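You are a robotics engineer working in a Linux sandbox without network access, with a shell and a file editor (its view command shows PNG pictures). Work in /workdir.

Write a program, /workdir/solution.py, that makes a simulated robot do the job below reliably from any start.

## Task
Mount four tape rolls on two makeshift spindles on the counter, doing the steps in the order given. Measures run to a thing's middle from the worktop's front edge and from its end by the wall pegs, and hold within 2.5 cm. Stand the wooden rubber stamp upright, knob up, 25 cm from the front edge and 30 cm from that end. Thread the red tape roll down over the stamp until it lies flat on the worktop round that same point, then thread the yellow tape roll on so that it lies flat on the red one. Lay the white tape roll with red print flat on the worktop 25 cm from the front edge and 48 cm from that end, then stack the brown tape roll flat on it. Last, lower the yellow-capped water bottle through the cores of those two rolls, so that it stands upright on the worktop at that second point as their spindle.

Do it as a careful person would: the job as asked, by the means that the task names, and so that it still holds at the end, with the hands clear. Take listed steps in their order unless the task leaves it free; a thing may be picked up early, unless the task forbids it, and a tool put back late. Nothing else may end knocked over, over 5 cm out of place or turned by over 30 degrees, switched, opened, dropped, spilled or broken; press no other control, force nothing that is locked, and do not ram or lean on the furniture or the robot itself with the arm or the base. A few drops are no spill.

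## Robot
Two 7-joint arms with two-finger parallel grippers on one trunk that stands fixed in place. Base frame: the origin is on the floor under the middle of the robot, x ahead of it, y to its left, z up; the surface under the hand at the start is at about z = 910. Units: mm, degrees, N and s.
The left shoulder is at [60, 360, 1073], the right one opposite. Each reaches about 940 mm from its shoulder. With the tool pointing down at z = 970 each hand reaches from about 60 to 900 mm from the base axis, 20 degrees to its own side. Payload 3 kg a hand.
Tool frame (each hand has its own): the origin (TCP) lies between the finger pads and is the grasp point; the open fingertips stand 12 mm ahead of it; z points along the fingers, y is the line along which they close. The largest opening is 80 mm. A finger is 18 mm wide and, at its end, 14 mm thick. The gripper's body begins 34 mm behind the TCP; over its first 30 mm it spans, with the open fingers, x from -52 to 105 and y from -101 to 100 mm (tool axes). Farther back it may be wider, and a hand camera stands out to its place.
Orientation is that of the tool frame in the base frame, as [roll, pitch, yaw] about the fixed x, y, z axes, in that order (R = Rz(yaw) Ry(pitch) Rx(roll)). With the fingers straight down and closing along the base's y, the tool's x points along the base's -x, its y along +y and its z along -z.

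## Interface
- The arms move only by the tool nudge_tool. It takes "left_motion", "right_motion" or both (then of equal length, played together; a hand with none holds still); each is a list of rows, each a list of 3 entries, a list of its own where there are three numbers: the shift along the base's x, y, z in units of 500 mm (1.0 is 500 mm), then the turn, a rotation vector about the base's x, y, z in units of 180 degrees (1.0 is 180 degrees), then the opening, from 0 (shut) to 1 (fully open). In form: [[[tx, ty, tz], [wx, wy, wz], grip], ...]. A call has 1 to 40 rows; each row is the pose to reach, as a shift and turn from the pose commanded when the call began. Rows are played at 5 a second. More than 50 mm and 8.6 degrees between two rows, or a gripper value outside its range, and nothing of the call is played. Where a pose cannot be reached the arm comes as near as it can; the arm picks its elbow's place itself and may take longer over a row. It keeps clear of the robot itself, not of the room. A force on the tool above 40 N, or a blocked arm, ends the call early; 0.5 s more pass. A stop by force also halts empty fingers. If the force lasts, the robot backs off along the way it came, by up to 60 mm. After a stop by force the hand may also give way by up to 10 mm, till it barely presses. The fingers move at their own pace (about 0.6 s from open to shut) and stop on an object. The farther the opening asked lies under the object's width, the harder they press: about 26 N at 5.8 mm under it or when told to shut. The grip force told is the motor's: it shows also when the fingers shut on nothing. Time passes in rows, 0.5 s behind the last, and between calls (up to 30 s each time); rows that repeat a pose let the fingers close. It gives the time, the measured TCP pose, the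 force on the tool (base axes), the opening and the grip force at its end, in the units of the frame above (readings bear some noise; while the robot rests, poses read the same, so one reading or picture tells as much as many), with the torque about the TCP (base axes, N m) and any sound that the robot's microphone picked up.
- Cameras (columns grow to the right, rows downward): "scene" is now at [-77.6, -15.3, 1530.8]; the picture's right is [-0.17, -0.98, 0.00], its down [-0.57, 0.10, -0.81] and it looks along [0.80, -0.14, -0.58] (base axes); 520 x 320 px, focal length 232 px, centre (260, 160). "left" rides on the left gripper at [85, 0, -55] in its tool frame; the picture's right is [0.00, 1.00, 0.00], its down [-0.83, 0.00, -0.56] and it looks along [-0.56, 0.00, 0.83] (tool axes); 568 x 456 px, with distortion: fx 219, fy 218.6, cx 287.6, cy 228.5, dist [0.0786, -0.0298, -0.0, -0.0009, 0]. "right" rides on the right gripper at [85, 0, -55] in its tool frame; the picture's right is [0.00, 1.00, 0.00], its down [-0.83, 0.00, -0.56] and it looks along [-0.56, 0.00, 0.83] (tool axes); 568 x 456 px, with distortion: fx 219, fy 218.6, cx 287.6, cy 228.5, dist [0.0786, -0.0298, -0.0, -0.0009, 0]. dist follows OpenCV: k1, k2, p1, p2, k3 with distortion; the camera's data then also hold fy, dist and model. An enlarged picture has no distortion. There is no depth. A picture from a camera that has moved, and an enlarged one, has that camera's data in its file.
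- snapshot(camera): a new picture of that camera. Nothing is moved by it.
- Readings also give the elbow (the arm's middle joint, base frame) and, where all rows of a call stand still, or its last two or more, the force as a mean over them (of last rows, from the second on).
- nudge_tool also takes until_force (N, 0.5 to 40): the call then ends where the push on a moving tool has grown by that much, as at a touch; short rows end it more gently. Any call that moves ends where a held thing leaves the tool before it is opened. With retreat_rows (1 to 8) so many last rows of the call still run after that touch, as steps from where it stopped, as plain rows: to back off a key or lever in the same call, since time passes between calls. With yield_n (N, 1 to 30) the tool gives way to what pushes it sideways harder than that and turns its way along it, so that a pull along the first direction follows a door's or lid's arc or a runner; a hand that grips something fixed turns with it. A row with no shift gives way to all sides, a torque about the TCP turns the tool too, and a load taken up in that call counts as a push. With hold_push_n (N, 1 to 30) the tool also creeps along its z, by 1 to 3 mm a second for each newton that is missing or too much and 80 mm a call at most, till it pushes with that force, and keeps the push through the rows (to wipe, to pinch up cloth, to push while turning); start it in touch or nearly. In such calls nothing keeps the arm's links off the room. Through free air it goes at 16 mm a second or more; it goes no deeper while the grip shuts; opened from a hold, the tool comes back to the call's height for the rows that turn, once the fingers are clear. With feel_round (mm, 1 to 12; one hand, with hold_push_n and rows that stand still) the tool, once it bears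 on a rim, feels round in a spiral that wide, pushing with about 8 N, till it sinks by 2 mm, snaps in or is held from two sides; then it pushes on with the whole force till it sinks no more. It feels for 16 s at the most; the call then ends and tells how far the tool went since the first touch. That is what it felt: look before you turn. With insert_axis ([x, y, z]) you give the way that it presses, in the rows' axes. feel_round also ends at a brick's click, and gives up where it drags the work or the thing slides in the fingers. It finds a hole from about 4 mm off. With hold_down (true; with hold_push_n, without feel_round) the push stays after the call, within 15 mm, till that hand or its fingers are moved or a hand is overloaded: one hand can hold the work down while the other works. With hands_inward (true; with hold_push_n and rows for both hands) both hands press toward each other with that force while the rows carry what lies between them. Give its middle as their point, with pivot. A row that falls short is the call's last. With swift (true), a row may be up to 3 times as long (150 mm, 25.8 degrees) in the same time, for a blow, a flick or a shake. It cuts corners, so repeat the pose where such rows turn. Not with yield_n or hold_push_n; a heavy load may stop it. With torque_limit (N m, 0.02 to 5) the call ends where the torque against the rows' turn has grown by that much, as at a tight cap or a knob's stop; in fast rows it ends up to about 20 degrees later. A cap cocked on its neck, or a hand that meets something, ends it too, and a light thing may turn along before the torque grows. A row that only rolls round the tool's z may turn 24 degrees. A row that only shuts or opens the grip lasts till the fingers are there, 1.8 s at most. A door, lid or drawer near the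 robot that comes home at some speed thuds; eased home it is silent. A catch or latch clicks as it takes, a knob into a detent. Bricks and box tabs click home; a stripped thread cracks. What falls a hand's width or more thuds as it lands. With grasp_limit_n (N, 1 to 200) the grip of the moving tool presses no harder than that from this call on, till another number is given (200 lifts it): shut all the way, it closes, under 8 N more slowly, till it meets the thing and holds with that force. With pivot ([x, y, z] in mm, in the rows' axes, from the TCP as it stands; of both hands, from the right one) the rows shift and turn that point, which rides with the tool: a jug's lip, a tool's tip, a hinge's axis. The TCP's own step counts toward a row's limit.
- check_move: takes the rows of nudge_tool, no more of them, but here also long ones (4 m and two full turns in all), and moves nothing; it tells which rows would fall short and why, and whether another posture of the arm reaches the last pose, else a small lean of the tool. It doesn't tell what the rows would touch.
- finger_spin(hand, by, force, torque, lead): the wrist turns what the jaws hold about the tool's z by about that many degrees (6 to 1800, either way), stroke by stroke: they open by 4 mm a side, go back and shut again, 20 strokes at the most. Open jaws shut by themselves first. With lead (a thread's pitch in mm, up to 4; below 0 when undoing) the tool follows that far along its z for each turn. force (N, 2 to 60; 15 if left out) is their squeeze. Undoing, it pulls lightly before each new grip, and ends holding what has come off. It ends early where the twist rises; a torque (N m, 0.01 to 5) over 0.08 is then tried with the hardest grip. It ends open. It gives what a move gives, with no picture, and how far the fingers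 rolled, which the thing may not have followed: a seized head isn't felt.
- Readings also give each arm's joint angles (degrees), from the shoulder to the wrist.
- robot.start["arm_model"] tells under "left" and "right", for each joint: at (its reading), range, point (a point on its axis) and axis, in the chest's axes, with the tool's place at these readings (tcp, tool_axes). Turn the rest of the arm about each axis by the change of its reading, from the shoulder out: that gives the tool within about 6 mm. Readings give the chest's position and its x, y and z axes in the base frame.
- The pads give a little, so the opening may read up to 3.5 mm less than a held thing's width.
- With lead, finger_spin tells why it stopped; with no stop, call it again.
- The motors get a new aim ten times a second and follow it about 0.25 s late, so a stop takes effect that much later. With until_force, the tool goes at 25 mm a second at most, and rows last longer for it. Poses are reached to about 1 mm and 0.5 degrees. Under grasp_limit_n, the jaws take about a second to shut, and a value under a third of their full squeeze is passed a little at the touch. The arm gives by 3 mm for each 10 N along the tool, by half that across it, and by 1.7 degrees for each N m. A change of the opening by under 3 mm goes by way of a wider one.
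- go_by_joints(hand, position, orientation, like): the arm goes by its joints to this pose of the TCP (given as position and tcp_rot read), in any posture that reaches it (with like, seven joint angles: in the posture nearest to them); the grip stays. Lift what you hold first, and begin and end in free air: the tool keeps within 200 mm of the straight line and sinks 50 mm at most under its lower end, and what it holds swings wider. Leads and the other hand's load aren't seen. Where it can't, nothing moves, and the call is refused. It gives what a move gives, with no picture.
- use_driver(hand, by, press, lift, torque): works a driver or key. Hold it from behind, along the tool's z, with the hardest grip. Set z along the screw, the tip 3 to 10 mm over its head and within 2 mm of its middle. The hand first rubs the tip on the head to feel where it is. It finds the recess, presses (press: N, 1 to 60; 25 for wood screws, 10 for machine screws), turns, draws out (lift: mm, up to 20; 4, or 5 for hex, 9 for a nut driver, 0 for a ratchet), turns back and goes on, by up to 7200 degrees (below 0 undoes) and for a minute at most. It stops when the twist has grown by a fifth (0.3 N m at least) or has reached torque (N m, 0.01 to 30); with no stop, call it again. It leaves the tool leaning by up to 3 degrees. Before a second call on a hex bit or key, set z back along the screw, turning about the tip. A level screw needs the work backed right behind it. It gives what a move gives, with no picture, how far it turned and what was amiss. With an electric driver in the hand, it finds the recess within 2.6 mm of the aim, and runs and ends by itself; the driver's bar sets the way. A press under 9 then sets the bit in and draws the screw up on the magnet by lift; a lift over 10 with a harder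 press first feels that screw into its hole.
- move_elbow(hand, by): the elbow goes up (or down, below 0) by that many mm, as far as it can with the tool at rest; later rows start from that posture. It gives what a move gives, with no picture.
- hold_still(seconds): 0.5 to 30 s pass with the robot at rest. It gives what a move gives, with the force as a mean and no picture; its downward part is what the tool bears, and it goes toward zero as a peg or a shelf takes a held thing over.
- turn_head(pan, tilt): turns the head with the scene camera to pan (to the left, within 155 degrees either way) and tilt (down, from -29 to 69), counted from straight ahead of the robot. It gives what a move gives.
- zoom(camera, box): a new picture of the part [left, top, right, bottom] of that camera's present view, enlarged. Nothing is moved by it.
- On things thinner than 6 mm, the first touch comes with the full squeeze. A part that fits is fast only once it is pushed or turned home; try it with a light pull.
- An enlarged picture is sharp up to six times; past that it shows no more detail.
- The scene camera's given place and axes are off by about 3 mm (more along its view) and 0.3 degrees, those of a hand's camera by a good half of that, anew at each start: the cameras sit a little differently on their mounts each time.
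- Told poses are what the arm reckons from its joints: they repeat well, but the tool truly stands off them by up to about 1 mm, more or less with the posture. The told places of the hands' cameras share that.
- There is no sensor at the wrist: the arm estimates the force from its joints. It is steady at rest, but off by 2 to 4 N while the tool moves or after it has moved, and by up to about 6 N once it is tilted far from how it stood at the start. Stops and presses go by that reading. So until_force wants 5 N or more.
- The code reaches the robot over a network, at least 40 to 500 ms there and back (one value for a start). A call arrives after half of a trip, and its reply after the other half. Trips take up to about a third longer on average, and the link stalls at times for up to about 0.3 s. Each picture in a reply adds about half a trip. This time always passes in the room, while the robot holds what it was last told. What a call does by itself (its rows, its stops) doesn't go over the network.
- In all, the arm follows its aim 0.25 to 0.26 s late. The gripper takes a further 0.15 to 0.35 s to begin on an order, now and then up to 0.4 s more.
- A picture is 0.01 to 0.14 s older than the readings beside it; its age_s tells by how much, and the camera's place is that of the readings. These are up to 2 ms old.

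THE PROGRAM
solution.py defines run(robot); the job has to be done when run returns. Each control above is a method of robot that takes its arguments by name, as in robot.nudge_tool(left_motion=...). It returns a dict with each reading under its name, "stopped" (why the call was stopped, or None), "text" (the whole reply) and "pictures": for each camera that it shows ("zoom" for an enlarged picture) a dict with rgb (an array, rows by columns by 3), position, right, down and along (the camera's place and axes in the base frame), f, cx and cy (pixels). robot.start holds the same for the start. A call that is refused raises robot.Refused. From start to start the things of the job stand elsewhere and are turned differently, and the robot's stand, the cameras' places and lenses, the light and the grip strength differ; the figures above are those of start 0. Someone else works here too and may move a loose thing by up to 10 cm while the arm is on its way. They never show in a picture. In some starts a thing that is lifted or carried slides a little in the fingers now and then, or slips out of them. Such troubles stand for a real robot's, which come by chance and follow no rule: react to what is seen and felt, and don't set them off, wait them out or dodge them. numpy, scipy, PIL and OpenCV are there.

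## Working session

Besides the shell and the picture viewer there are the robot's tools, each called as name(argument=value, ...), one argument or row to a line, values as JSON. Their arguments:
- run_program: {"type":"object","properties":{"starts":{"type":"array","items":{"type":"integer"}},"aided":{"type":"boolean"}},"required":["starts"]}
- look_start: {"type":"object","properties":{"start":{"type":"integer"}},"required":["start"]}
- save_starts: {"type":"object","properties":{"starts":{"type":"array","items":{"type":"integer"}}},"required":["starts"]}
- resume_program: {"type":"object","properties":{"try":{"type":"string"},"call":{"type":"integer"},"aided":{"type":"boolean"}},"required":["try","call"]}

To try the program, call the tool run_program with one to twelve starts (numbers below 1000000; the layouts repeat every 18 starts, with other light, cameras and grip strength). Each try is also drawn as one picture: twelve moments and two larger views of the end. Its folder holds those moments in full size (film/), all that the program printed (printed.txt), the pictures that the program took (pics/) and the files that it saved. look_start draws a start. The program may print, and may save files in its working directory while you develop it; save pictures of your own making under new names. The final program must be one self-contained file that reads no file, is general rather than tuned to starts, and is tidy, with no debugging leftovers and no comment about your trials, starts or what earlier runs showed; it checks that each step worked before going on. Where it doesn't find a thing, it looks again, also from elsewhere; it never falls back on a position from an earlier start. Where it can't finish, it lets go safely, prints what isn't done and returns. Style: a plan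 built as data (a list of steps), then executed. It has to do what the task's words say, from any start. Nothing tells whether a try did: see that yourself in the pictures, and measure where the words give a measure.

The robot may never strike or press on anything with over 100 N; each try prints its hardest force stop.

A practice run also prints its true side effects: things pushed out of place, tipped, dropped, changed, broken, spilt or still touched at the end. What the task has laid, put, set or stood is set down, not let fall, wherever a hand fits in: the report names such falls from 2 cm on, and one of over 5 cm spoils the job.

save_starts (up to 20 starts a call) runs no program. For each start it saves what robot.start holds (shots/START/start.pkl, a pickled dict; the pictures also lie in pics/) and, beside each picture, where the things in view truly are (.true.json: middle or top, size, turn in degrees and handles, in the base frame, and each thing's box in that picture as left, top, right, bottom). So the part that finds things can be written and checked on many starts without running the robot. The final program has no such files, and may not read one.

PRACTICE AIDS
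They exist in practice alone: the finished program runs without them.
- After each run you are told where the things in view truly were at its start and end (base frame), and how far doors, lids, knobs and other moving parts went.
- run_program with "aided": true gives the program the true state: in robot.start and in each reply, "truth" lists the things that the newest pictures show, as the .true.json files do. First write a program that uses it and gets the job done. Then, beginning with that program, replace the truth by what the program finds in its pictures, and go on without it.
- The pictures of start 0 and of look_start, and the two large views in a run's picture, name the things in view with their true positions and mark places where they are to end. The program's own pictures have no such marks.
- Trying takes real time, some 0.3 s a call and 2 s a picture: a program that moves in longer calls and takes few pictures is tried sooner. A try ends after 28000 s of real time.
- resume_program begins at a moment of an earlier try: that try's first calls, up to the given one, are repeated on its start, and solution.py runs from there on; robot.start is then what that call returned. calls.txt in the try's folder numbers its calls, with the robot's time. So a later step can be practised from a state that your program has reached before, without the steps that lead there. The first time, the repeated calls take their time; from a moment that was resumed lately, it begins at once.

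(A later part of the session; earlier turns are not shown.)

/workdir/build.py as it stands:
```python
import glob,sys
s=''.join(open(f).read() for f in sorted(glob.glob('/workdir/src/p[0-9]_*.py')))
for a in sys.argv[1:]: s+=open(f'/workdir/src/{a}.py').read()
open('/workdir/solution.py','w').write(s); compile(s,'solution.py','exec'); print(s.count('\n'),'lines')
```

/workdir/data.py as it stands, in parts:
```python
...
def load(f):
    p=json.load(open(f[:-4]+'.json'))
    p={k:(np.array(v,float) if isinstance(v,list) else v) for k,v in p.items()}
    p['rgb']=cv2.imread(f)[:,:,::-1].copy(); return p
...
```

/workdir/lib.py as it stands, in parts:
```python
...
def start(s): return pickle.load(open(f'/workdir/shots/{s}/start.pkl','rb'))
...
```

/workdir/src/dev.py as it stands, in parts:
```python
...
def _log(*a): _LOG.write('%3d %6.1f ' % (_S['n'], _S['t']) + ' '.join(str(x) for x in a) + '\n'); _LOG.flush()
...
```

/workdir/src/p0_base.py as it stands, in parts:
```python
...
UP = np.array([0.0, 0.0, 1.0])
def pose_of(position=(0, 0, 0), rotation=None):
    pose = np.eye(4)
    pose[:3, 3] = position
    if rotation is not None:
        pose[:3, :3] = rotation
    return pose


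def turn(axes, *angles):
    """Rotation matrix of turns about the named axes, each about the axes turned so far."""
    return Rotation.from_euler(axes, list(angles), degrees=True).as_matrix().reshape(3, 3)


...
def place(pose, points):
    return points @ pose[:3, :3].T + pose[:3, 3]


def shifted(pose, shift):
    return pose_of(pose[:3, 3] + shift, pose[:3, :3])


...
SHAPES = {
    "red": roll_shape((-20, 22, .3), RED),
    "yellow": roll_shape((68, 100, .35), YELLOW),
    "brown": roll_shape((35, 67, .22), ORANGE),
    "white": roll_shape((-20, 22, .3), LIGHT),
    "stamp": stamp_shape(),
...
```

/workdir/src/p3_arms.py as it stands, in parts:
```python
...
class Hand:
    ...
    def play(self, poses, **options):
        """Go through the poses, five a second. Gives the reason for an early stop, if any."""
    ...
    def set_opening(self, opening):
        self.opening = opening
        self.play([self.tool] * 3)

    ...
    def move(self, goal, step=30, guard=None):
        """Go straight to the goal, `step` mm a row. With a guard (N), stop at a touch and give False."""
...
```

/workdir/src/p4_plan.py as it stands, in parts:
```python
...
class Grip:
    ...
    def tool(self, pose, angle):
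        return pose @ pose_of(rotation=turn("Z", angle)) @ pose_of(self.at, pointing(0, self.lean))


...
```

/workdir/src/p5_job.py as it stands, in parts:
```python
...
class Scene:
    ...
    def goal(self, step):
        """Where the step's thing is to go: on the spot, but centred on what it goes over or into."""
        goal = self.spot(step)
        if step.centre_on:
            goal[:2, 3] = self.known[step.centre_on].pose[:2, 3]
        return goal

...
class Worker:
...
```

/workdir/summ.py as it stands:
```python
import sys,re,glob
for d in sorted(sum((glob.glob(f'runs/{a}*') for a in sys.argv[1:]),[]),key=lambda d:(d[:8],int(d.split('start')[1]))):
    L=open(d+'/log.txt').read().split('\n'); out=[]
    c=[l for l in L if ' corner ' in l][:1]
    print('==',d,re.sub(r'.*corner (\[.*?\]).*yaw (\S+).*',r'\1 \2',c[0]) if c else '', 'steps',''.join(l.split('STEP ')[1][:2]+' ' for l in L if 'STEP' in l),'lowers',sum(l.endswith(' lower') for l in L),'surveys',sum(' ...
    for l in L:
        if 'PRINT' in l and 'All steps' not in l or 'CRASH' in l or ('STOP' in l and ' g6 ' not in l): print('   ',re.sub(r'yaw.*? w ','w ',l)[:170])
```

run_program(
  starts=[13,21,22,23,24,25,26,27,28,29],
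  aided=true,
)

```text
start 13: the program ran to its end; ended at 201 s after 131 calls; force stops 0; side effects: none; picture: runs/015_start13/film.png
truly, at the start (base frame, mm): rubber stamp middle [551.0, -41.0, 949.0], turned 180.0 degrees; service counter worktop top [838.0, -700.0, 910.0], turned -90.0 degrees; tape roll middle [643.0, 286.0, 935.0], turned -89.0 degrees; tape roll middle [834.0, 305.0, 935.0], turned 106.0 degrees; tape roll middle [634.0, -228.0, 935.0], turned -69.0 degrees; tape roll middle [819.0, -264.0, 935.0], turned 68.0 degrees; water bottle middle [927.0, -120.0, 1016.0], turned 162.0 degrees; lid middle [927.0, -120.0, 1120.0], turned 162.0 degrees
truly, at the end (base frame, mm): service counter worktop top [838.0, -700.0, 910.0], turned -90.0 degrees; tape roll middle [780.0, 99.0, 935.0], turned -94.0 degrees; tape roll middle [780.0, 99.0, 985.0], turned 84.0 degrees; tape roll middle [776.0, -79.0, 935.0], turned -60.0 degrees; tape roll middle [775.0, -79.0, 985.0], turned 79.0 degrees; water bottle middle [774.0, -77.0, 1016.0], turned 170.0 degrees; microfibre cloth middle [679.0, -652.0, 913.0], its own corners [[550.0, -511.0, 913.0], [537.0, -771.0, 913.0], [800.0, -787.0, 913.0], [813.0, -527.0, 913.0]], 100% lying open; lid middle [774.0, -77.0, 1120.0], turned 170.0 degrees
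truly, parts that move: top left service counter drawer slides from 0 (shut) to 475 (open) mm: 0 at the start, 0 to 0 on the way, 0 at the end; kitchen scale tare button slides from 0 (shut) to 2 (open) mm: -0 at the start, -0 to -0 on the way, -0 at the end; second left service counter drawer slides from 0 (shut) to 475 (open) mm: 0 at the start, 0 to 0 on the way, 0 at the end; socket switch turns from -7 (shut) to 7 (open) degrees: -7 at the start, -7 to -7 on the way, -7 at the end; second socket switch turns from -7 (shut) to 7 (open) degrees: 7 at the start, 7 to 7 on the way, 7 at the end
All steps are done.

start 21: the program ran to its end; ended at 229 s after 138 calls; force stops 0; side effects: none; picture: runs/015_start21/film.png
truly, at the start (base frame, mm): rubber stamp middle [704.0, -161.0, 949.0], turned 180.0 degrees; service counter worktop top [788.0, -800.0, 910.0], turned -90.0 degrees; tape roll middle [669.0, 146.0, 935.0], turned 137.0 degrees; tape roll middle [803.0, 150.0, 935.0], turned 180.0 degrees; tape roll middle [695.0, -333.0, 935.0], turned -22.0 degrees; tape roll middle [833.0, -367.0, 935.0], turned 180.0 degrees; water bottle middle [861.0, -268.0, 1016.0], turned 3.0 degrees; lid middle [861.0, -268.0, 1120.0], turned 3.0 degrees
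truly, at the end (base frame, mm): service counter worktop top [788.0, -800.0, 910.0], turned -90.0 degrees; tape roll middle [728.0, -2.0, 935.0], turned 135.0 degrees; tape roll middle [728.0, -2.0, 985.0], turned -174.0 degrees; tape roll middle [727.0, -181.0, 935.0], turned -7.0 degrees; tape roll middle [727.0, -180.0, 985.0], turned 136.0 degrees; water bottle middle [723.0, -182.0, 1016.0], turned -5.0 degrees; lid middle [723.0, -182.0, 1120.0], turned -5.0 degrees
truly, parts that move: second socket switch turns from -7 (shut) to 7 (open) degrees: 7 at the start, 7 to 7 on the way, 7 at the end; socket switch turns from -7 (shut) to 7 (open) degrees: -7 at the start, -7 to -7 on the way, -7 at the end; kitchen scale tare button slides from 0 (shut) to 2 (open) mm: -0 at the start, -0 to -0 on the way, -0 at the end; top left service counter drawer slides from 0 (shut) to 475 (open) mm: 0 at the start, 0 to 0 on the way, 0 at the end; second left service counter drawer slides from 0 (shut) to 475 (open) mm: 0 at the start, 0 to 0 on the way, 0 at the end
All steps are done.

start 22: the program ran to its end; ended at 198 s after 136 calls; force stops 0; side effects: none; picture: runs/015_start22/film.png
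truly, at the start (base frame, mm): rubber stamp middle [567.0, -78.0, 949.0], turned -180.0 degrees; service counter worktop top [788.0, -750.0, 910.0], turned -90.0 degrees; tape roll middle [637.0, 230.0, 935.0], turned -46.0 degrees; tape roll middle [786.0, 216.0, 935.0], turned 106.0 degrees; tape roll middle [658.0, -295.0, 935.0], turned -47.0 degrees; tape roll middle [827.0, -359.0, 935.0], turned -104.0 degrees; water bottle middle [863.0, -233.0, 1016.0], turned -96.0 degrees; lid middle [863.0, -233.0, 1120.0], turned -96.0 degrees; kitchen scale tare button middle [890.0, -25.0, 929.0], slid to -0.0 (shut 0.0, open 2.0)
truly, at the end (base frame, mm): service counter worktop top [788.0, -750.0, 910.0], turned -90.0 degrees; tape roll middle [731.0, 48.0, 935.0], turned -55.0 degrees; tape roll middle [731.0, 48.0, 985.0], turned 110.0 degrees; tape roll middle [731.0, -131.0, 935.0], turned -36.0 degrees; tape roll middle [730.0, -132.0, 985.0], turned -113.0 degrees; water bottle middle [729.0, -133.0, 1016.0], turned -89.0 degrees; lid middle [729.0, -133.0, 1120.0], turned -89.0 degrees; microfibre cloth middle [629.0, -702.0, 913.0], its own corners [[501.0, -561.0, 913.0], [488.0, -820.0, 913.0], [750.0, -837.0, 913.0], [763.0, -577.0, 913.0]], 100% lying open
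truly, parts that move: kitchen scale tare button slides from 0 (shut) to 2 (open) mm: -0 at the start, -0 to -0 on the way, -0 at the end; top left service counter drawer slides from 0 (shut) to 475 (open) mm: 0 at the start, 0 to 0 on the way, 0 at the end; second left service counter drawer slides from 0 (shut) to 475 (open) mm: 0 at the start, 0 to 0 on the way, 0 at the end; socket switch turns from -7 (shut) to 7 (open) degrees: -7 at the start, -7 to -7 on the way, -7 at the end; second socket switch turns from -7 (shut) to 7 (open) degrees: 7 at the start, 7 to 7 on the way, 7 at the end
All steps are done.

start 23: the program ran to its end; ended at 242 s after 152 calls; force stops 0; side effects: none; picture: runs/015_start23/film.png
truly, at the start (base frame, mm): rubber stamp middle [571.0, 20.0, 949.0], turned -180.0 degrees; service counter worktop top [788.0, -800.0, 910.0], turned -90.0 degrees; tape roll middle [607.0, 194.0, 935.0], turned -95.0 degrees; tape roll middle [787.0, 183.0, 935.0], turned 176.0 degrees; tape roll middle [610.0, -326.0, 935.0], turned -95.0 degrees; tape roll middle [773.0, -373.0, 935.0], turned -164.0 degrees; water bottle middle [834.0, -209.0, 1016.0], turned -170.0 degrees; lid middle [834.0, -209.0, 1120.0], turned -170.0 degrees
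truly, at the end (base frame, mm): service counter worktop top [788.0, -800.0, 910.0], turned -90.0 degrees; tape roll middle [729.0, -1.0, 935.0], turned -112.0 degrees; tape roll middle [729.0, -1.0, 985.0], turned 172.0 degrees; tape roll middle [729.0, -180.0, 935.0], turned -83.0 degrees; tape roll middle [728.0, -180.0, 985.0], turned -168.0 degrees; water bottle middle [728.0, -179.0, 1016.0], turned -169.0 degrees; lid middle [728.0, -179.0, 1120.0], turned -169.0 degrees
truly, parts that move: kitchen scale tare button slides from 0 (shut) to 2 (open) mm: -0 at the start, -0 to -0 on the way, -0 at the end; second socket switch turns from -7 (shut) to 7 (open) degrees: 7 at the start, 7 to 7 on the way, 7 at the end; socket switch turns from -7 (shut) to 7 (open) degrees: -7 at the start, -7 to -7 on the way, -7 at the end; top left service counter drawer slides from 0 (shut) to 475 (open) mm: 0 at the start, 0 to 0 on the way, 0 at the end; second left service counter drawer slides from 0 (shut) to 475 (open) mm: 0 at the start, 0 to 0 on the way, 0 at the end
Trouble: the stamp slipped from the fingers.
All steps are done.

start 24: the program ran to its end; ended at 181 s after 131 calls; force stops 0; side effects: none; picture: runs/015_start24/film.png
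truly, at the start (base frame, mm): rubber stamp middle [524.0, -45.0, 949.0], turned -180.0 degrees; service counter worktop top [788.0, -700.0, 910.0], turned -90.0 degrees; tape roll middle [600.0, 181.0, 935.0], turned 180.0 degrees; tape roll middle [789.0, 231.0, 935.0], turned -23.0 degrees; tape roll middle [624.0, -237.0, 935.0], turned -155.0 degrees; tape roll middle [780.0, -307.0, 935.0], turned 180.0 degrees; water bottle middle [852.0, -191.0, 1016.0], turned -119.0 degrees; lid middle [852.0, -191.0, 1120.0], turned -119.0 degrees; kitchen scale tare button middle [842.0, -14.0, 929.0], slid to -0.0 (shut 0.0, open 2.0)
truly, at the end (base frame, mm): service counter worktop top [788.0, -700.0, 910.0], turned -90.0 degrees; tape roll middle [728.0, 96.0, 935.0], turned -174.0 degrees; tape roll middle [728.0, 96.0, 985.0], turned -8.0 degrees; tape roll middle [728.0, -78.0, 935.0], turned -143.0 degrees; tape roll middle [727.0, -80.0, 985.0], turned -166.0 degrees; water bottle middle [725.0, -80.0, 1016.0], turned -104.0 degrees; microfibre cloth middle [629.0, -652.0, 913.0], its own corners [[501.0, -511.0, 913.0], [488.0, -770.0, 913.0], [750.0, -787.0, 913.0], [763.0, -527.0, 913.0]], 100% lying open; lid middle [725.0, -80.0, 1120.0], turned -104.0 degrees
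truly, parts that move: kitchen scale tare button slides from 0 (shut) to 2 (open) mm: -0 at the start, -0 to -0 on the way, -0 at the end; top left service counter drawer slides from 0 (shut) to 475 (open) mm: 0 at the start, 0 to 0 on the way, 0 at the end; second left service counter drawer slides from 0 (shut) to 475 (open) mm: 0 at the start, 0 to 0 on the way, 0 at the end; socket switch turns from -7 (shut) to 7 (open) degrees: -7 at the start, -7 to -7 on the way, -7 at the end; second socket switch turns from -7 (shut) to 7 (open) degrees: 7 at the start, 7 to 7 on the way, 7 at the end
All steps are done.

start 25: the program ran to its end; ended at 208 s after 135 calls; force stops 0; side effects: none; picture: runs/015_start25/film.png
truly, at the start (base frame, mm): rubber stamp middle [646.0, -92.0, 949.0], turned 180.0 degrees; service counter worktop top [788.0, -750.0, 910.0], turned -90.0 degrees; tape roll middle [601.0, 170.0, 935.0], turned -175.0 degrees; tape roll middle [750.0, 166.0, 935.0], turned 180.0 degrees; tape roll middle [570.0, -264.0, 935.0], turned 38.0 degrees; tape roll middle [746.0, -334.0, 935.0], turned 87.0 degrees; water bottle middle [875.0, -173.0, 1016.0], turned 150.0 degrees; lid middle [875.0, -173.0, 1120.0], turned 150.0 degrees
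truly, at the end (base frame, mm): service counter worktop top [788.0, -750.0, 910.0], turned -90.0 degrees; tape roll middle [728.0, 49.0, 935.0], turned -177.0 degrees; tape roll middle [728.0, 49.0, 985.0], turned -163.0 degrees; tape roll middle [727.0, -130.0, 935.0], turned 46.0 degrees; tape roll middle [727.0, -130.0, 985.0], turned 101.0 degrees; water bottle middle [724.0, -132.0, 1016.0], turned 159.0 degrees; lid middle [724.0, -132.0, 1120.0], turned 159.0 degrees; microfibre cloth middle [629.0, -702.0, 913.0], its own corners [[500.0, -561.0, 913.0], [487.0, -821.0, 913.0], [750.0, -837.0, 913.0], [763.0, -577.0, 913.0]], 100% lying open
truly, parts that move: kitchen scale tare button slides from 0 (shut) to 2 (open) mm: -0 at the start, -0 to -0 on the way, -0 at the end; second socket switch turns from -7 (shut) to 7 (open) degrees: 7 at the start, 7 to 7 on the way, 7 at the end; socket switch turns from -7 (shut) to 7 (open) degrees: -7 at the start, -7 to -7 on the way, -7 at the end; top left service counter drawer slides from 0 (shut) to 475 (open) mm: 0 at the start, 0 to 0 on the way, 0 at the end; second left service counter drawer slides from 0 (shut) to 475 (open) mm: 0 at the start, 0 to 0 on the way, 0 at the end
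All steps are done.

start 26: the program ran to its end; ended at 204 s after 135 calls; force stops 0; side effects: none; picture: runs/015_start26/film.png
truly, at the start (base frame, mm): rubber stamp middle [561.0, -193.0, 949.0], turned -180.0 degrees; service counter worktop top [838.0, -800.0, 910.0], turned -90.0 degrees; tape roll middle [643.0, 119.0, 935.0], turned 34.0 degrees; tape roll middle [833.0, 167.0, 935.0], turned 130.0 degrees; tape roll middle [650.0, -313.0, 935.0], turned 180.0 degrees; tape roll middle [804.0, -344.0, 935.0], turned -91.0 degrees; water bottle middle [922.0, -227.0, 1016.0], turned 6.0 degrees; lid middle [922.0, -227.0, 1120.0], turned 6.0 degrees
truly, at the end (base frame, mm): service counter worktop top [838.0, -800.0, 910.0], turned -90.0 degrees; tape roll middle [778.0, 0.0, 935.0], turned -43.0 degrees; tape roll middle [778.0, 0.0, 985.0], turned 86.0 degrees; tape roll middle [779.0, -180.0, 935.0], turned -167.0 degrees; tape roll middle [779.0, -180.0, 985.0], turned -105.0 degrees; water bottle middle [778.0, -181.0, 1016.0], turned 8.0 degrees; lid middle [778.0, -181.0, 1120.0], turned 8.0 degrees
truly, parts that move: top left service counter drawer slides from 0 (shut) to 475 (open) mm: 0 at the start, 0 to 0 on the way, 0 at the end; kitchen scale tare button slides from 0 (shut) to 2 (open) mm: -0 at the start, -0 to -0 on the way, -0 at the end; second left service counter drawer slides from 0 (shut) to 475 (open) mm: 0 at the start, 0 to 0 on the way, 0 at the end; socket switch turns from -7 (shut) to 7 (open) degrees: -7 at the start, -7 to -7 on the way, -7 at the end; second socket switch turns from -7 (shut) to 7 (open) degrees: 7 at the start, 7 to 7 on the way, 7 at the end
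All steps are done.

start 27: the program ran to its end; ended at 226 s after 135 calls; force stops 0; side effects: none; picture: runs/015_start27/film.png
truly, at the start (base frame, mm): rubber stamp middle [687.0, -95.0, 949.0], turned -180.0 degrees; service counter worktop top [788.0, -750.0, 910.0], turned -90.0 degrees; tape roll middle [594.0, 260.0, 935.0], turned 123.0 degrees; tape roll middle [742.0, 225.0, 935.0], turned 74.0 degrees; tape roll middle [630.0, -207.0, 935.0], turned -3.0 degrees; tape roll middle [754.0, -272.0, 935.0], turned 85.0 degrees; water bottle middle [830.0, -158.0, 1016.0], turned -180.0 degrees; lid middle [830.0, -158.0, 1120.0], turned -180.0 degrees; kitchen scale tare button middle [842.0, 17.0, 929.0], slid to -0.0 (shut 0.0, open 2.0)
truly, at the end (base frame, mm): service counter worktop top [788.0, -750.0, 910.0], turned -90.0 degrees; tape roll middle [730.0, 47.0, 935.0], turned 107.0 degrees; tape roll middle [730.0, 47.0, 985.0], turned 69.0 degrees; tape roll middle [727.0, -132.0, 935.0], turned -56.0 degrees; tape roll middle [726.0, -131.0, 985.0], turned 70.0 degrees; water bottle middle [725.0, -132.0, 1016.0], turned -174.0 degrees; lid middle [725.0, -132.0, 1120.0], turned -174.0 degrees; microfibre cloth middle [629.0, -702.0, 913.0], its own corners [[501.0, -561.0, 913.0], [488.0, -820.0, 913.0], [750.0, -837.0, 913.0], [763.0, -577.0, 913.0]], 100% lying open
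truly, parts that move: kitchen scale tare button slides from 0 (shut) to 2 (open) mm: -0 at the start, -0 to -0 on the way, -0 at the end; second socket switch turns from -7 (shut) to 7 (open) degrees: 7 at the start, 7 to 7 on the way, 7 at the end; top left service counter drawer slides from 0 (shut) to 475 (open) mm: 0 at the start, 0 to 0 on the way, 0 at the end; second left service counter drawer slides from 0 (shut) to 475 (open) mm: 0 at the start, 0 to 0 on the way, 0 at the end; socket switch turns from -7 (shut) to 7 (open) degrees: -7 at the start, -7 to -7 on the way, -7 at the end
All steps are done.

start 28: the program ran to its end; ended at 197 s after 135 calls; force stops 0; side effects: none; picture: runs/015_start28/film.png
truly, at the start (base frame, mm): rubber stamp middle [713.0, -115.0, 949.0], turned -180.0 degrees; service counter worktop top [788.0, -750.0, 910.0], turned -90.0 degrees; tape roll middle [661.0, 227.0, 935.0], turned 40.0 degrees; tape roll middle [817.0, 225.0, 935.0], turned 15.0 degrees; tape roll middle [636.0, -268.0, 935.0], turned -129.0 degrees; tape roll middle [801.0, -325.0, 935.0], turned -9.0 degrees; water bottle middle [896.0, -209.0, 1016.0], turned 59.0 degrees; lid middle [896.0, -209.0, 1120.0], turned 59.0 degrees
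truly, at the end (base frame, mm): service counter worktop top [788.0, -750.0, 910.0], turned -90.0 degrees; tape roll middle [727.0, 48.0, 935.0], turned 36.0 degrees; tape roll middle [725.0, 48.0, 985.0], turned -7.0 degrees; tape roll middle [727.0, -130.0, 935.0], turned -127.0 degrees; tape roll middle [727.0, -130.0, 985.0], turned 12.0 degrees; water bottle middle [729.0, -131.0, 1016.0], turned 76.0 degrees; lid middle [729.0, -131.0, 1120.0], turned 76.0 degrees; microfibre cloth middle [629.0, -702.0, 913.0], its own corners [[501.0, -561.0, 913.0], [488.0, -820.0, 913.0], [750.0, -837.0, 913.0], [763.0, -577.0, 913.0]], 100% lying open
truly, parts that move: kitchen scale tare button slides from 0 (shut) to 2 (open) mm: -0 at the start, -0 to -0 on the way, -0 at the end; top left service counter drawer slides from 0 (shut) to 475 (open) mm: 0 at the start, 0 to 0 on the way, 0 at the end; second left service counter drawer slides from 0 (shut) to 475 (open) mm: 0 at the start, 0 to 0 on the way, 0 at the end; socket switch turns from -7 (shut) to 7 (open) degrees: -7 at the start, -7 to -7 on the way, -7 at the end; second socket switch turns from -7 (shut) to 7 (open) degrees: 7 at the start, 7 to 7 on the way, 7 at the end
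All steps are done.

start 29: the program ran to its end; ended at 204 s after 135 calls; force stops 0; side effects: none; picture: runs/015_start29/film.png
truly, at the start (base frame, mm): rubber stamp middle [767.0, -36.0, 949.0], turned -180.0 degrees; service counter worktop top [788.0, -750.0, 910.0], turned -90.0 degrees; tape roll middle [609.0, 174.0, 935.0], turned 41.0 degrees; tape roll middle [760.0, 211.0, 935.0], turned 165.0 degrees; tape roll middle [642.0, -241.0, 935.0], turned 179.0 degrees; tape roll middle [796.0, -311.0, 935.0], turned -49.0 degrees; water bottle middle [871.0, -168.0, 1016.0], turned -45.0 degrees; lid middle [871.0, -168.0, 1120.0], turned -45.0 degrees; kitchen scale tare button middle [842.0, -6.0, 929.0], slid to -0.0 (shut 0.0, open 2.0)
truly, at the end (base frame, mm): service counter worktop top [788.0, -750.0, 910.0], turned -90.0 degrees; tape roll middle [724.0, 48.0, 935.0], turned 29.0 degrees; tape roll middle [723.0, 47.0, 985.0], turned 162.0 degrees; tape roll middle [726.0, -132.0, 935.0], turned -170.0 degrees; tape roll middle [726.0, -132.0, 985.0], turned -60.0 degrees; water bottle middle [725.0, -132.0, 1016.0], turned -42.0 degrees; lid middle [725.0, -132.0, 1120.0], turned -42.0 degrees; microfibre cloth middle [629.0, -702.0, 913.0], its own corners [[501.0, -561.0, 913.0], [488.0, -820.0, 913.0], [750.0, -837.0, 913.0], [763.0, -577.0, 913.0]], 100% lying open
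truly, parts that move: kitchen scale tare button slides from 0 (shut) to 2 (open) mm: -0 at the start, -0 to -0 on the way, -0 at the end; second socket switch turns from -7 (shut) to 7 (open) degrees: 7 at the start, 7 to 7 on the way, 7 at the end; top left service counter drawer slides from 0 (shut) to 475 (open) mm: 0 at the start, 0 to 0 on the way, 0 at the end; second left service counter drawer slides from 0 (shut) to 475 (open) mm: 0 at the start, 0 to 0 on the way, 0 at the end; socket switch turns from -7 (shut) to 7 (open) degrees: -7 at the start, -7 to -7 on the way, -7 at the end
All steps are done.
```

```bash
cd /workdir && python3 summ.py 015 | cut -c1-170 | grep -v "lowers 6 surveys 2 missed \[\]"; grep -c "find .* True" runs/01[2345]*/log.txt | awk -F: '$2!=6{print}'; cat > mkfault.py <<'E'
import sys,pickle,json
tab={}
for a in sys.argv[1:]:
    s,f=a.split('=',1); tab[round(pickle.load(open(f'/workdir/shots/{s}/start.pkl','rb'))['left_position'][0],0)]=f.split(',')
open('/workdir/src/fault.py','w').write('_TAB=%r\n'%tab+'''
_F=[]
_run2=run
def run(robot):
    x=robot.start['left_position'][0]; k=min(_TAB,key=lambda k:abs(k-x))
    if abs(k-x)<1.5: _F.extend(f.split(':') for f in _TAB[k])
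    _log('FAULTS',_F); _run2(robot)
_bo=Worker.bring_over
def _bring(self,hand,goal):
    for f in _F:
        if f[0]=='drop' and f[1]==hand.load.name:   # drop:name:share:height:tilt
            _F.remove(f); share,h,tilt=map(float,f[2:5]); load=hand.load
            now=hand.tool@load.seat; p=now[:3,3]+share*(goal[:3,3]-now[:3,3]); 
            R=hand.tool[:3,:3]@turn('Y',-tilt); T=pose_of((0,0,0),R); P=place(T@load.seat,SHAPES[load.name].points)
            T[:3,3]=[*(p[:2]-P.mean(0)[:2]),910+h-P[:,2].min()]
            hand.move(shifted(hand.tool,UP*max(T[2,3]-hand.tool[2,3],0))); hand.move(T); _log('FAULT drop',f)
            o=hand.opening; hand.set_opening(min(hand.width+25,80)); hand.play([hand.tool]*3); hand.set_opening(o); hand.move(shifted(hand.tool,UP*5))
        if f[0]=='fool2' and f[1]==hand.load.name:  # the thing under it is elsewhere than believed
            _F.remove(f); k=self.scene.known[f[2]]; k.pose=shifted(k.pose,[float(f[3]),float(f[4]),0]); goal=shifted(goal,[float(f[3]),float(f[4]),0]); _log('FAULT',f)
    return _bo(self,hand,goal)
Worker.bring_over=_bring
_ho=Worker.hover
def _hover(self,name,choose):
    for f in _F:
        if f[0]=='fool' and f[1]==name:
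            _F.remove(f); k=self.scene.known[name]; k.pose=shifted(k.pose,[float(f[2]),float(f[3]),0]); _log('FAULT',f)
    return _ho(self,name,choose)
Worker.hover=_hover
''')
E
python3 mkfault.py 2=drop:stamp:0.5:15:-50 4=drop:red:0.9:92:0 5=drop:brown:0.7:70:0,fool:red:60:-70 6=drop:bottle:0.3:114:0,fool:stamp:90:30 7=drop:white:0.4:30:-55,fool:bottle:-70:-60 9=drop:yellow:0.85:92:0,fool:white:-20:90 && python3 build.py dev fault
```

```text
== runs/015_start23 [476.9 299.3 910. ] 0.2 steps st st re ye wh br bo  lowers 6 surveys 3 missed ['32stamp', '32stamp', '32stamp', '32stamp']
     19   34.8    mv l 8 [727.9   0.1 991.3] w 26.5 gf 0.1 F [-0.5, 0.2, 0.4] g STOP stopped in row 8 (left hand): the held thing left the tool; the commanded pose is now
     19   34.8 PRINT Trouble: the stamp slipped from the fingers.
runs/012_start1/log.txt:7
runs/013_start11/log.txt:7
runs/015_start23/log.txt:7
1446 lines
```

run_program(
  starts=[2,4,5,6,7,9],
  aided=true,
)

```text
start 2: the program ran to its end; ended at 257 s after 165 calls; force stops 0; side effects: none; picture: runs/016_start2/film.png
truly, at the start (base frame, mm): rubber stamp middle [619.0, -4.0, 949.0], turned -180.0 degrees; service counter worktop top [788.0, -750.0, 910.0], turned -90.0 degrees; tape roll middle [590.0, 192.0, 935.0], turned 15.0 degrees; tape roll middle [740.0, 206.0, 935.0], turned -108.0 degrees; tape roll middle [625.0, -209.0, 935.0], turned -7.0 degrees; tape roll middle [780.0, -281.0, 935.0], turned 180.0 degrees; water bottle middle [853.0, -158.0, 1016.0], turned 48.0 degrees; lid middle [853.0, -158.0, 1120.0], turned 48.0 degrees; kitchen scale tare button middle [842.0, 11.0, 929.0], slid to -0.0 (shut 0.0, open 2.0); kitchen scale middle [928.0, 66.0,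 919.0], turned -90.0 degrees; top left service counter drawer middle [725.0, 21.0, 778.0], slid to 0.0 (shut 0.0, open 475.0)
truly, at the end (base frame, mm): service counter worktop top [788.0, -750.0, 910.0], turned -90.0 degrees; tape roll middle [730.0, 49.0, 935.0], turned 7.0 degrees; tape roll middle [729.0, 49.0, 985.0], turned -118.0 degrees; tape roll middle [728.0, -129.0, 935.0], turned 0.0 degrees; tape roll middle [728.0, -128.0, 985.0], turned 162.0 degrees; water bottle middle [728.0, -129.0, 1016.0], turned 52.0 degrees; lid middle [728.0, -129.0, 1120.0], turned 52.0 degrees; microfibre cloth middle [629.0, -702.0, 913.0], its own corners [[501.0, -561.0, 913.0], [488.0, -820.0, 913.0], [750.0, -837.0, 913.0], [763.0, -577.0, 913.0]], 100% lying open
truly, parts that move: kitchen scale tare button slides from 0 (shut) to 2 (open) mm: -0 at the start, -0 to -0 on the way, -0 at the end; top left service counter drawer slides from 0 (shut) to 475 (open) mm: 0 at the start, 0 to 0 on the way, 0 at the end; second socket switch turns from -7 (shut) to 7 (open) degrees: 7 at the start, 7 to 7 on the way, 7 at the end; second left service counter drawer slides from 0 (shut) to 475 (open) mm: 0 at the start, 0 to 0 on the way, 0 at the end; socket switch turns from -7 (shut) to 7 (open) degrees: -7 at the start, -7 to -7 on the way, -7 at the end
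Trouble: the right arm fell short of its aim.
All steps are done.

start 4: the program ran to its end; ended at 256 s after 161 calls; force stops 0; side effects: none; picture: runs/016_start4/film.png
truly, at the start (base frame, mm): rubber stamp middle [567.0, -78.0, 949.0], turned -180.0 degrees; service counter worktop top [788.0, -750.0, 910.0], turned -90.0 degrees; tape roll middle [637.0, 230.0, 935.0], turned -46.0 degrees; tape roll middle [786.0, 216.0, 935.0], turned 106.0 degrees; tape roll middle [658.0, -295.0, 935.0], turned -47.0 degrees; tape roll middle [827.0, -359.0, 935.0], turned -104.0 degrees; water bottle middle [863.0, -233.0, 1016.0], turned -96.0 degrees; lid middle [863.0, -233.0, 1120.0], turned -96.0 degrees
truly, at the end (base frame, mm): service counter worktop top [788.0, -750.0, 910.0], turned -90.0 degrees; tape roll middle [727.0, 62.0, 935.0], turned -94.0 degrees; tape roll middle [726.0, 62.0, 985.0], turned 118.0 degrees; tape roll middle [728.0, -131.0, 935.0], turned -39.0 degrees; tape roll middle [728.0, -132.0, 985.0], turned -114.0 degrees; water bottle middle [728.0, -132.0, 1016.0], turned -82.0 degrees; lid middle [728.0, -132.0, 1120.0], turned -82.0 degrees; microfibre cloth middle [629.0, -702.0, 913.0], its own corners [[501.0, -561.0, 913.0], [488.0, -820.0, 913.0], [750.0, -837.0, 913.0], [763.0, -577.0, 913.0]], 100% lying open
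truly, parts that move: kitchen scale tare button slides from 0 (shut) to 2 (open) mm: -0 at the start, -0 to -0 on the way, -0 at the end; second socket switch turns from -7 (shut) to 7 (open) degrees: 7 at the start, 7 to 7 on the way, 7 at the end; top left service counter drawer slides from 0 (shut) to 475 (open) mm: 0 at the start, 0 to 0 on the way, 0 at the end; second left service counter drawer slides from 0 (shut) to 475 (open) mm: 0 at the start, 0 to 0 on the way, 0 at the end; socket switch turns from -7 (shut) to 7 (open) degrees: -7 at the start, -7 to -7 on the way, -7 at the end
Trouble: the red slipped from the fingers.
All steps are done.

start 5: the program ran to its end; ended at 222 s after 153 calls; force stops 0; side effects: stock brown doesn't lie flat; picture: runs/016_start5/film.png
truly, at the start (base frame, mm): rubber stamp middle [571.0, 20.0, 949.0], turned -180.0 degrees; service counter worktop top [788.0, -800.0, 910.0], turned -90.0 degrees; tape roll middle [607.0, 194.0, 935.0], turned -95.0 degrees; tape roll middle [787.0, 183.0, 935.0], turned 176.0 degrees; tape roll middle [610.0, -326.0, 935.0], turned -95.0 degrees; tape roll middle [773.0, -373.0, 935.0], turned -164.0 degrees; water bottle middle [834.0, -209.0, 1016.0], turned -170.0 degrees; lid middle [834.0, -209.0, 1120.0], turned -170.0 degrees
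truly, at the end (base frame, mm): service counter worktop top [788.0, -800.0, 910.0], turned -90.0 degrees; tape roll middle [730.0, -5.0, 935.0], turned -103.0 degrees; tape roll middle [729.0, -5.0, 985.0], turned 160.0 degrees; tape roll middle [722.0, -140.0, 935.0], turned 1.0 degrees; tape roll middle [747.0, -245.0, 960.0], turned -173.0 degrees; water bottle middle [834.0, -209.0, 1016.0], turned -170.0 degrees; lid middle [834.0, -209.0, 1120.0], turned -170.0 degrees
truly, parts that move: kitchen scale tare button slides from 0 (shut) to 2 (open) mm: -0 at the start, -0 to -0 on the way, -0 at the end; socket switch turns from -7 (shut) to 7 (open) degrees: -7 at the start, -7 to -7 on the way, -7 at the end; second socket switch turns from -7 (shut) to 7 (open) degrees: 7 at the start, 7 to 7 on the way, 7 at the end; top left service counter drawer slides from 0 (shut) to 475 (open) mm: 0 at the start, 0 to 0 on the way, 0 at the end; second left service counter drawer slides from 0 (shut) to 475 (open) mm: 0 at the start, 0 to 0 on the way, 0 at the end
Trouble: the brown is not where it was set down.
Trouble: no hand can get at the brown.
Trouble: no hand can get at the brown.
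Trouble: no hand can get at the brown.
Not done: lay the white roll on the second point; stack the brown roll on the white one; lower the bottle through both cores.

start 6: the program ran to its end; ended at 225 s after 149 calls; force stops 0; side effects: bottle tipped; bottle was dropped, not set down; picture: runs/016_start6/film.png
truly, at the start (base frame, mm): rubber stamp middle [524.0, -45.0, 949.0], turned 180.0 degrees; service counter worktop top [788.0, -700.0, 910.0], turned -90.0 degrees; tape roll middle [600.0, 181.0, 935.0], turned 180.0 degrees; tape roll middle [789.0, 231.0, 935.0], turned -23.0 degrees; tape roll middle [624.0, -237.0, 935.0], turned -155.0 degrees; tape roll middle [780.0, -307.0, 935.0], turned 180.0 degrees; water bottle middle [852.0, -191.0, 1016.0], turned -119.0 degrees; lid middle [852.0, -191.0, 1120.0], turned -119.0 degrees
truly, at the end (base frame, mm): service counter worktop top [788.0, -700.0, 910.0], turned -90.0 degrees; tape roll middle [730.0, 100.0, 935.0], turned 177.0 degrees; tape roll middle [730.0, 100.0, 985.0], turned -6.0 degrees; tape roll middle [730.0, -79.0, 935.0], turned -138.0 degrees; tape roll middle [731.0, -80.0, 985.0], turned -162.0 degrees; water bottle middle [708.0, -237.0, 942.0], turned -55.0 degrees; lid middle [624.0, -297.0, 942.0], turned -55.0 degrees; microfibre cloth middle [629.0, -652.0, 913.0], its own corners [[500.0, -511.0, 913.0], [487.0, -771.0, 913.0], [750.0, -787.0, 913.0], [763.0, -527.0, 913.0]], 100% lying open
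truly, parts that move: kitchen scale tare button slides from 0 (shut) to 2 (open) mm: -0 at the start, -0 to -0 on the way, -0 at the end; top left service counter drawer slides from 0 (shut) to 475 (open) mm: 0 at the start, 0 to 0 on the way, 0 at the end; second left service counter drawer slides from 0 (shut) to 475 (open) mm: 0 at the start, 0 to 0 on the way, 0 at the end; socket switch turns from -7 (shut) to 7 (open) degrees: -7 at the start, -7 to -7 on the way, -7 at the end; second socket switch turns from -7 (shut) to 7 (open) degrees: 7 at the start, 7 to 7 on the way, 7 at the end
Trouble: the bottle slipped from the fingers.
Trouble: no hand can get at the bottle.
Trouble: no hand can get at the bottle.
Trouble: no hand can get at the bottle.
Not done: lower the bottle through both cores.

start 7: the program ran to its end; ended at 134 s after 90 calls; force stops 0; side effects: tape roll was let fall 3 cm into its place; picture: runs/016_start7/film.png
truly, at the start (base frame, mm): rubber stamp middle [646.0, -92.0, 949.0], turned -180.0 degrees; service counter worktop top [788.0, -750.0, 910.0], turned -90.0 degrees; tape roll middle [601.0, 170.0, 935.0], turned -175.0 degrees; tape roll middle [750.0, 166.0, 935.0], turned 180.0 degrees; tape roll middle [570.0, -264.0, 935.0], turned 38.0 degrees; tape roll middle [746.0, -334.0, 935.0], turned 87.0 degrees; water bottle middle [875.0, -173.0, 1016.0], turned 150.0 degrees; lid middle [875.0, -173.0, 1120.0], turned 150.0 degrees
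truly, at the end (base frame, mm): rubber stamp middle [728.0, 50.0, 949.0], turned -169.0 degrees; service counter worktop top [788.0, -750.0, 910.0], turned -90.0 degrees; tape roll middle [726.0, 49.0, 935.0], turned 180.0 degrees; tape roll middle [726.0, 49.0, 985.0], turned -166.0 degrees; tape roll middle [591.0, -150.0, 935.0], turned -34.0 degrees; tape roll middle [746.0, -334.0, 935.0], turned 87.0 degrees; water bottle middle [875.0, -173.0, 1016.0], turned 150.0 degrees; top left service counter drawer middle [725.0, 21.0, 778.0], slid to 0.0 (shut 0.0, open 475.0); kitchen scale middle [928.0, -4.0, 919.0], turned -90.0 degrees; pen pot middle [978.0, -224.0, 959.0], turned -90.0 degrees; ink pad middle [980.0, -370.0, 918.0], turned -180.0 degrees; second left service counter drawer middle [725.0, 21.0, 634.0], slid to 0.0 (shut 0.0, open 475.0)
truly, parts that move: kitchen scale tare button slides from 0 (shut) to 2 (open) mm: -0 at the start, -0 to -0 on the way, -0 at the end; second socket switch turns from -7 (shut) to 7 (open) degrees: 7 at the start, 7 to 7 on the way, 7 at the end; top left service counter drawer slides from 0 (shut) to 475 (open) mm: 0 at the start, 0 to 0 on the way, 0 at the end; second left service counter drawer slides from 0 (shut) to 475 (open) mm: 0 at the start, 0 to 0 on the way, 0 at the end
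Trouble: the white slipped from the fingers.
Trouble: the right arm fell short of its aim.
Trouble: the right arm fell short of its aim.
Trouble: the right arm fell short of its aim.
Trouble: the right arm fell short of its aim.
Trouble: the right arm fell short of its aim.
Trouble: the right arm fell short of its aim.
Trouble: the right arm fell short of its aim.
Not done: lay the white roll on the second point; stack the brown roll on the white one; lower the bottle through both cores.

start 9: the program ran to its end; ended at 278 s after 179 calls; force stops 0; side effects: none; picture: runs/016_start9/film.png
truly, at the start (base frame, mm): rubber stamp middle [687.0, -95.0, 949.0], turned -180.0 degrees; service counter worktop top [788.0, -750.0, 910.0], turned -90.0 degrees; tape roll middle [594.0, 260.0, 935.0], turned 123.0 degrees; tape roll middle [742.0, 225.0, 935.0], turned 74.0 degrees; tape roll middle [630.0, -207.0, 935.0], turned -3.0 degrees; tape roll middle [754.0, -272.0, 935.0], turned 85.0 degrees; water bottle middle [830.0, -158.0, 1016.0], turned -180.0 degrees; lid middle [830.0, -158.0, 1120.0], turned -180.0 degrees; kitchen scale tare button middle [842.0, 17.0, 929.0], slid to -0.0 (shut 0.0, open 2.0)
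truly, at the end (base frame, mm): service counter worktop top [788.0, -750.0, 910.0], turned -90.0 degrees; tape roll middle [729.0, 48.0, 935.0], turned 122.0 degrees; tape roll middle [729.0, 47.0, 985.0], turned 44.0 degrees; tape roll middle [729.0, -132.0, 935.0], turned -59.0 degrees; tape roll middle [728.0, -132.0, 985.0], turned 59.0 degrees; water bottle middle [727.0, -132.0, 1016.0], turned -174.0 degrees; lid middle [727.0, -132.0, 1120.0], turned -174.0 degrees; microfibre cloth middle [629.0, -702.0, 913.0], its own corners [[501.0, -561.0, 913.0], [488.0, -820.0, 913.0], [750.0, -837.0, 913.0], [763.0, -577.0, 913.0]], 100% lying open
truly, parts that move: kitchen scale tare button slides from 0 (shut) to 2 (open) mm: -0 at the start, -0 to -0 on the way, -0 at the end; second socket switch turns from -7 (shut) to 7 (open) degrees: 7 at the start, 7 to 7 on the way, 7 at the end; top left service counter drawer slides from 0 (shut) to 475 (open) mm: 0 at the start, 0 to 0 on the way, 0 at the end; second left service counter drawer slides from 0 (shut) to 475 (open) mm: 0 at the start, 0 to 0 on the way, 0 at the end; socket switch turns from -7 (shut) to 7 (open) degrees: -7 at the start, -7 to -7 on the way, -7 at the end
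Trouble: the stamp slipped from the fingers.
Trouble: the yellow slipped from the fingers.
All steps are done.
```

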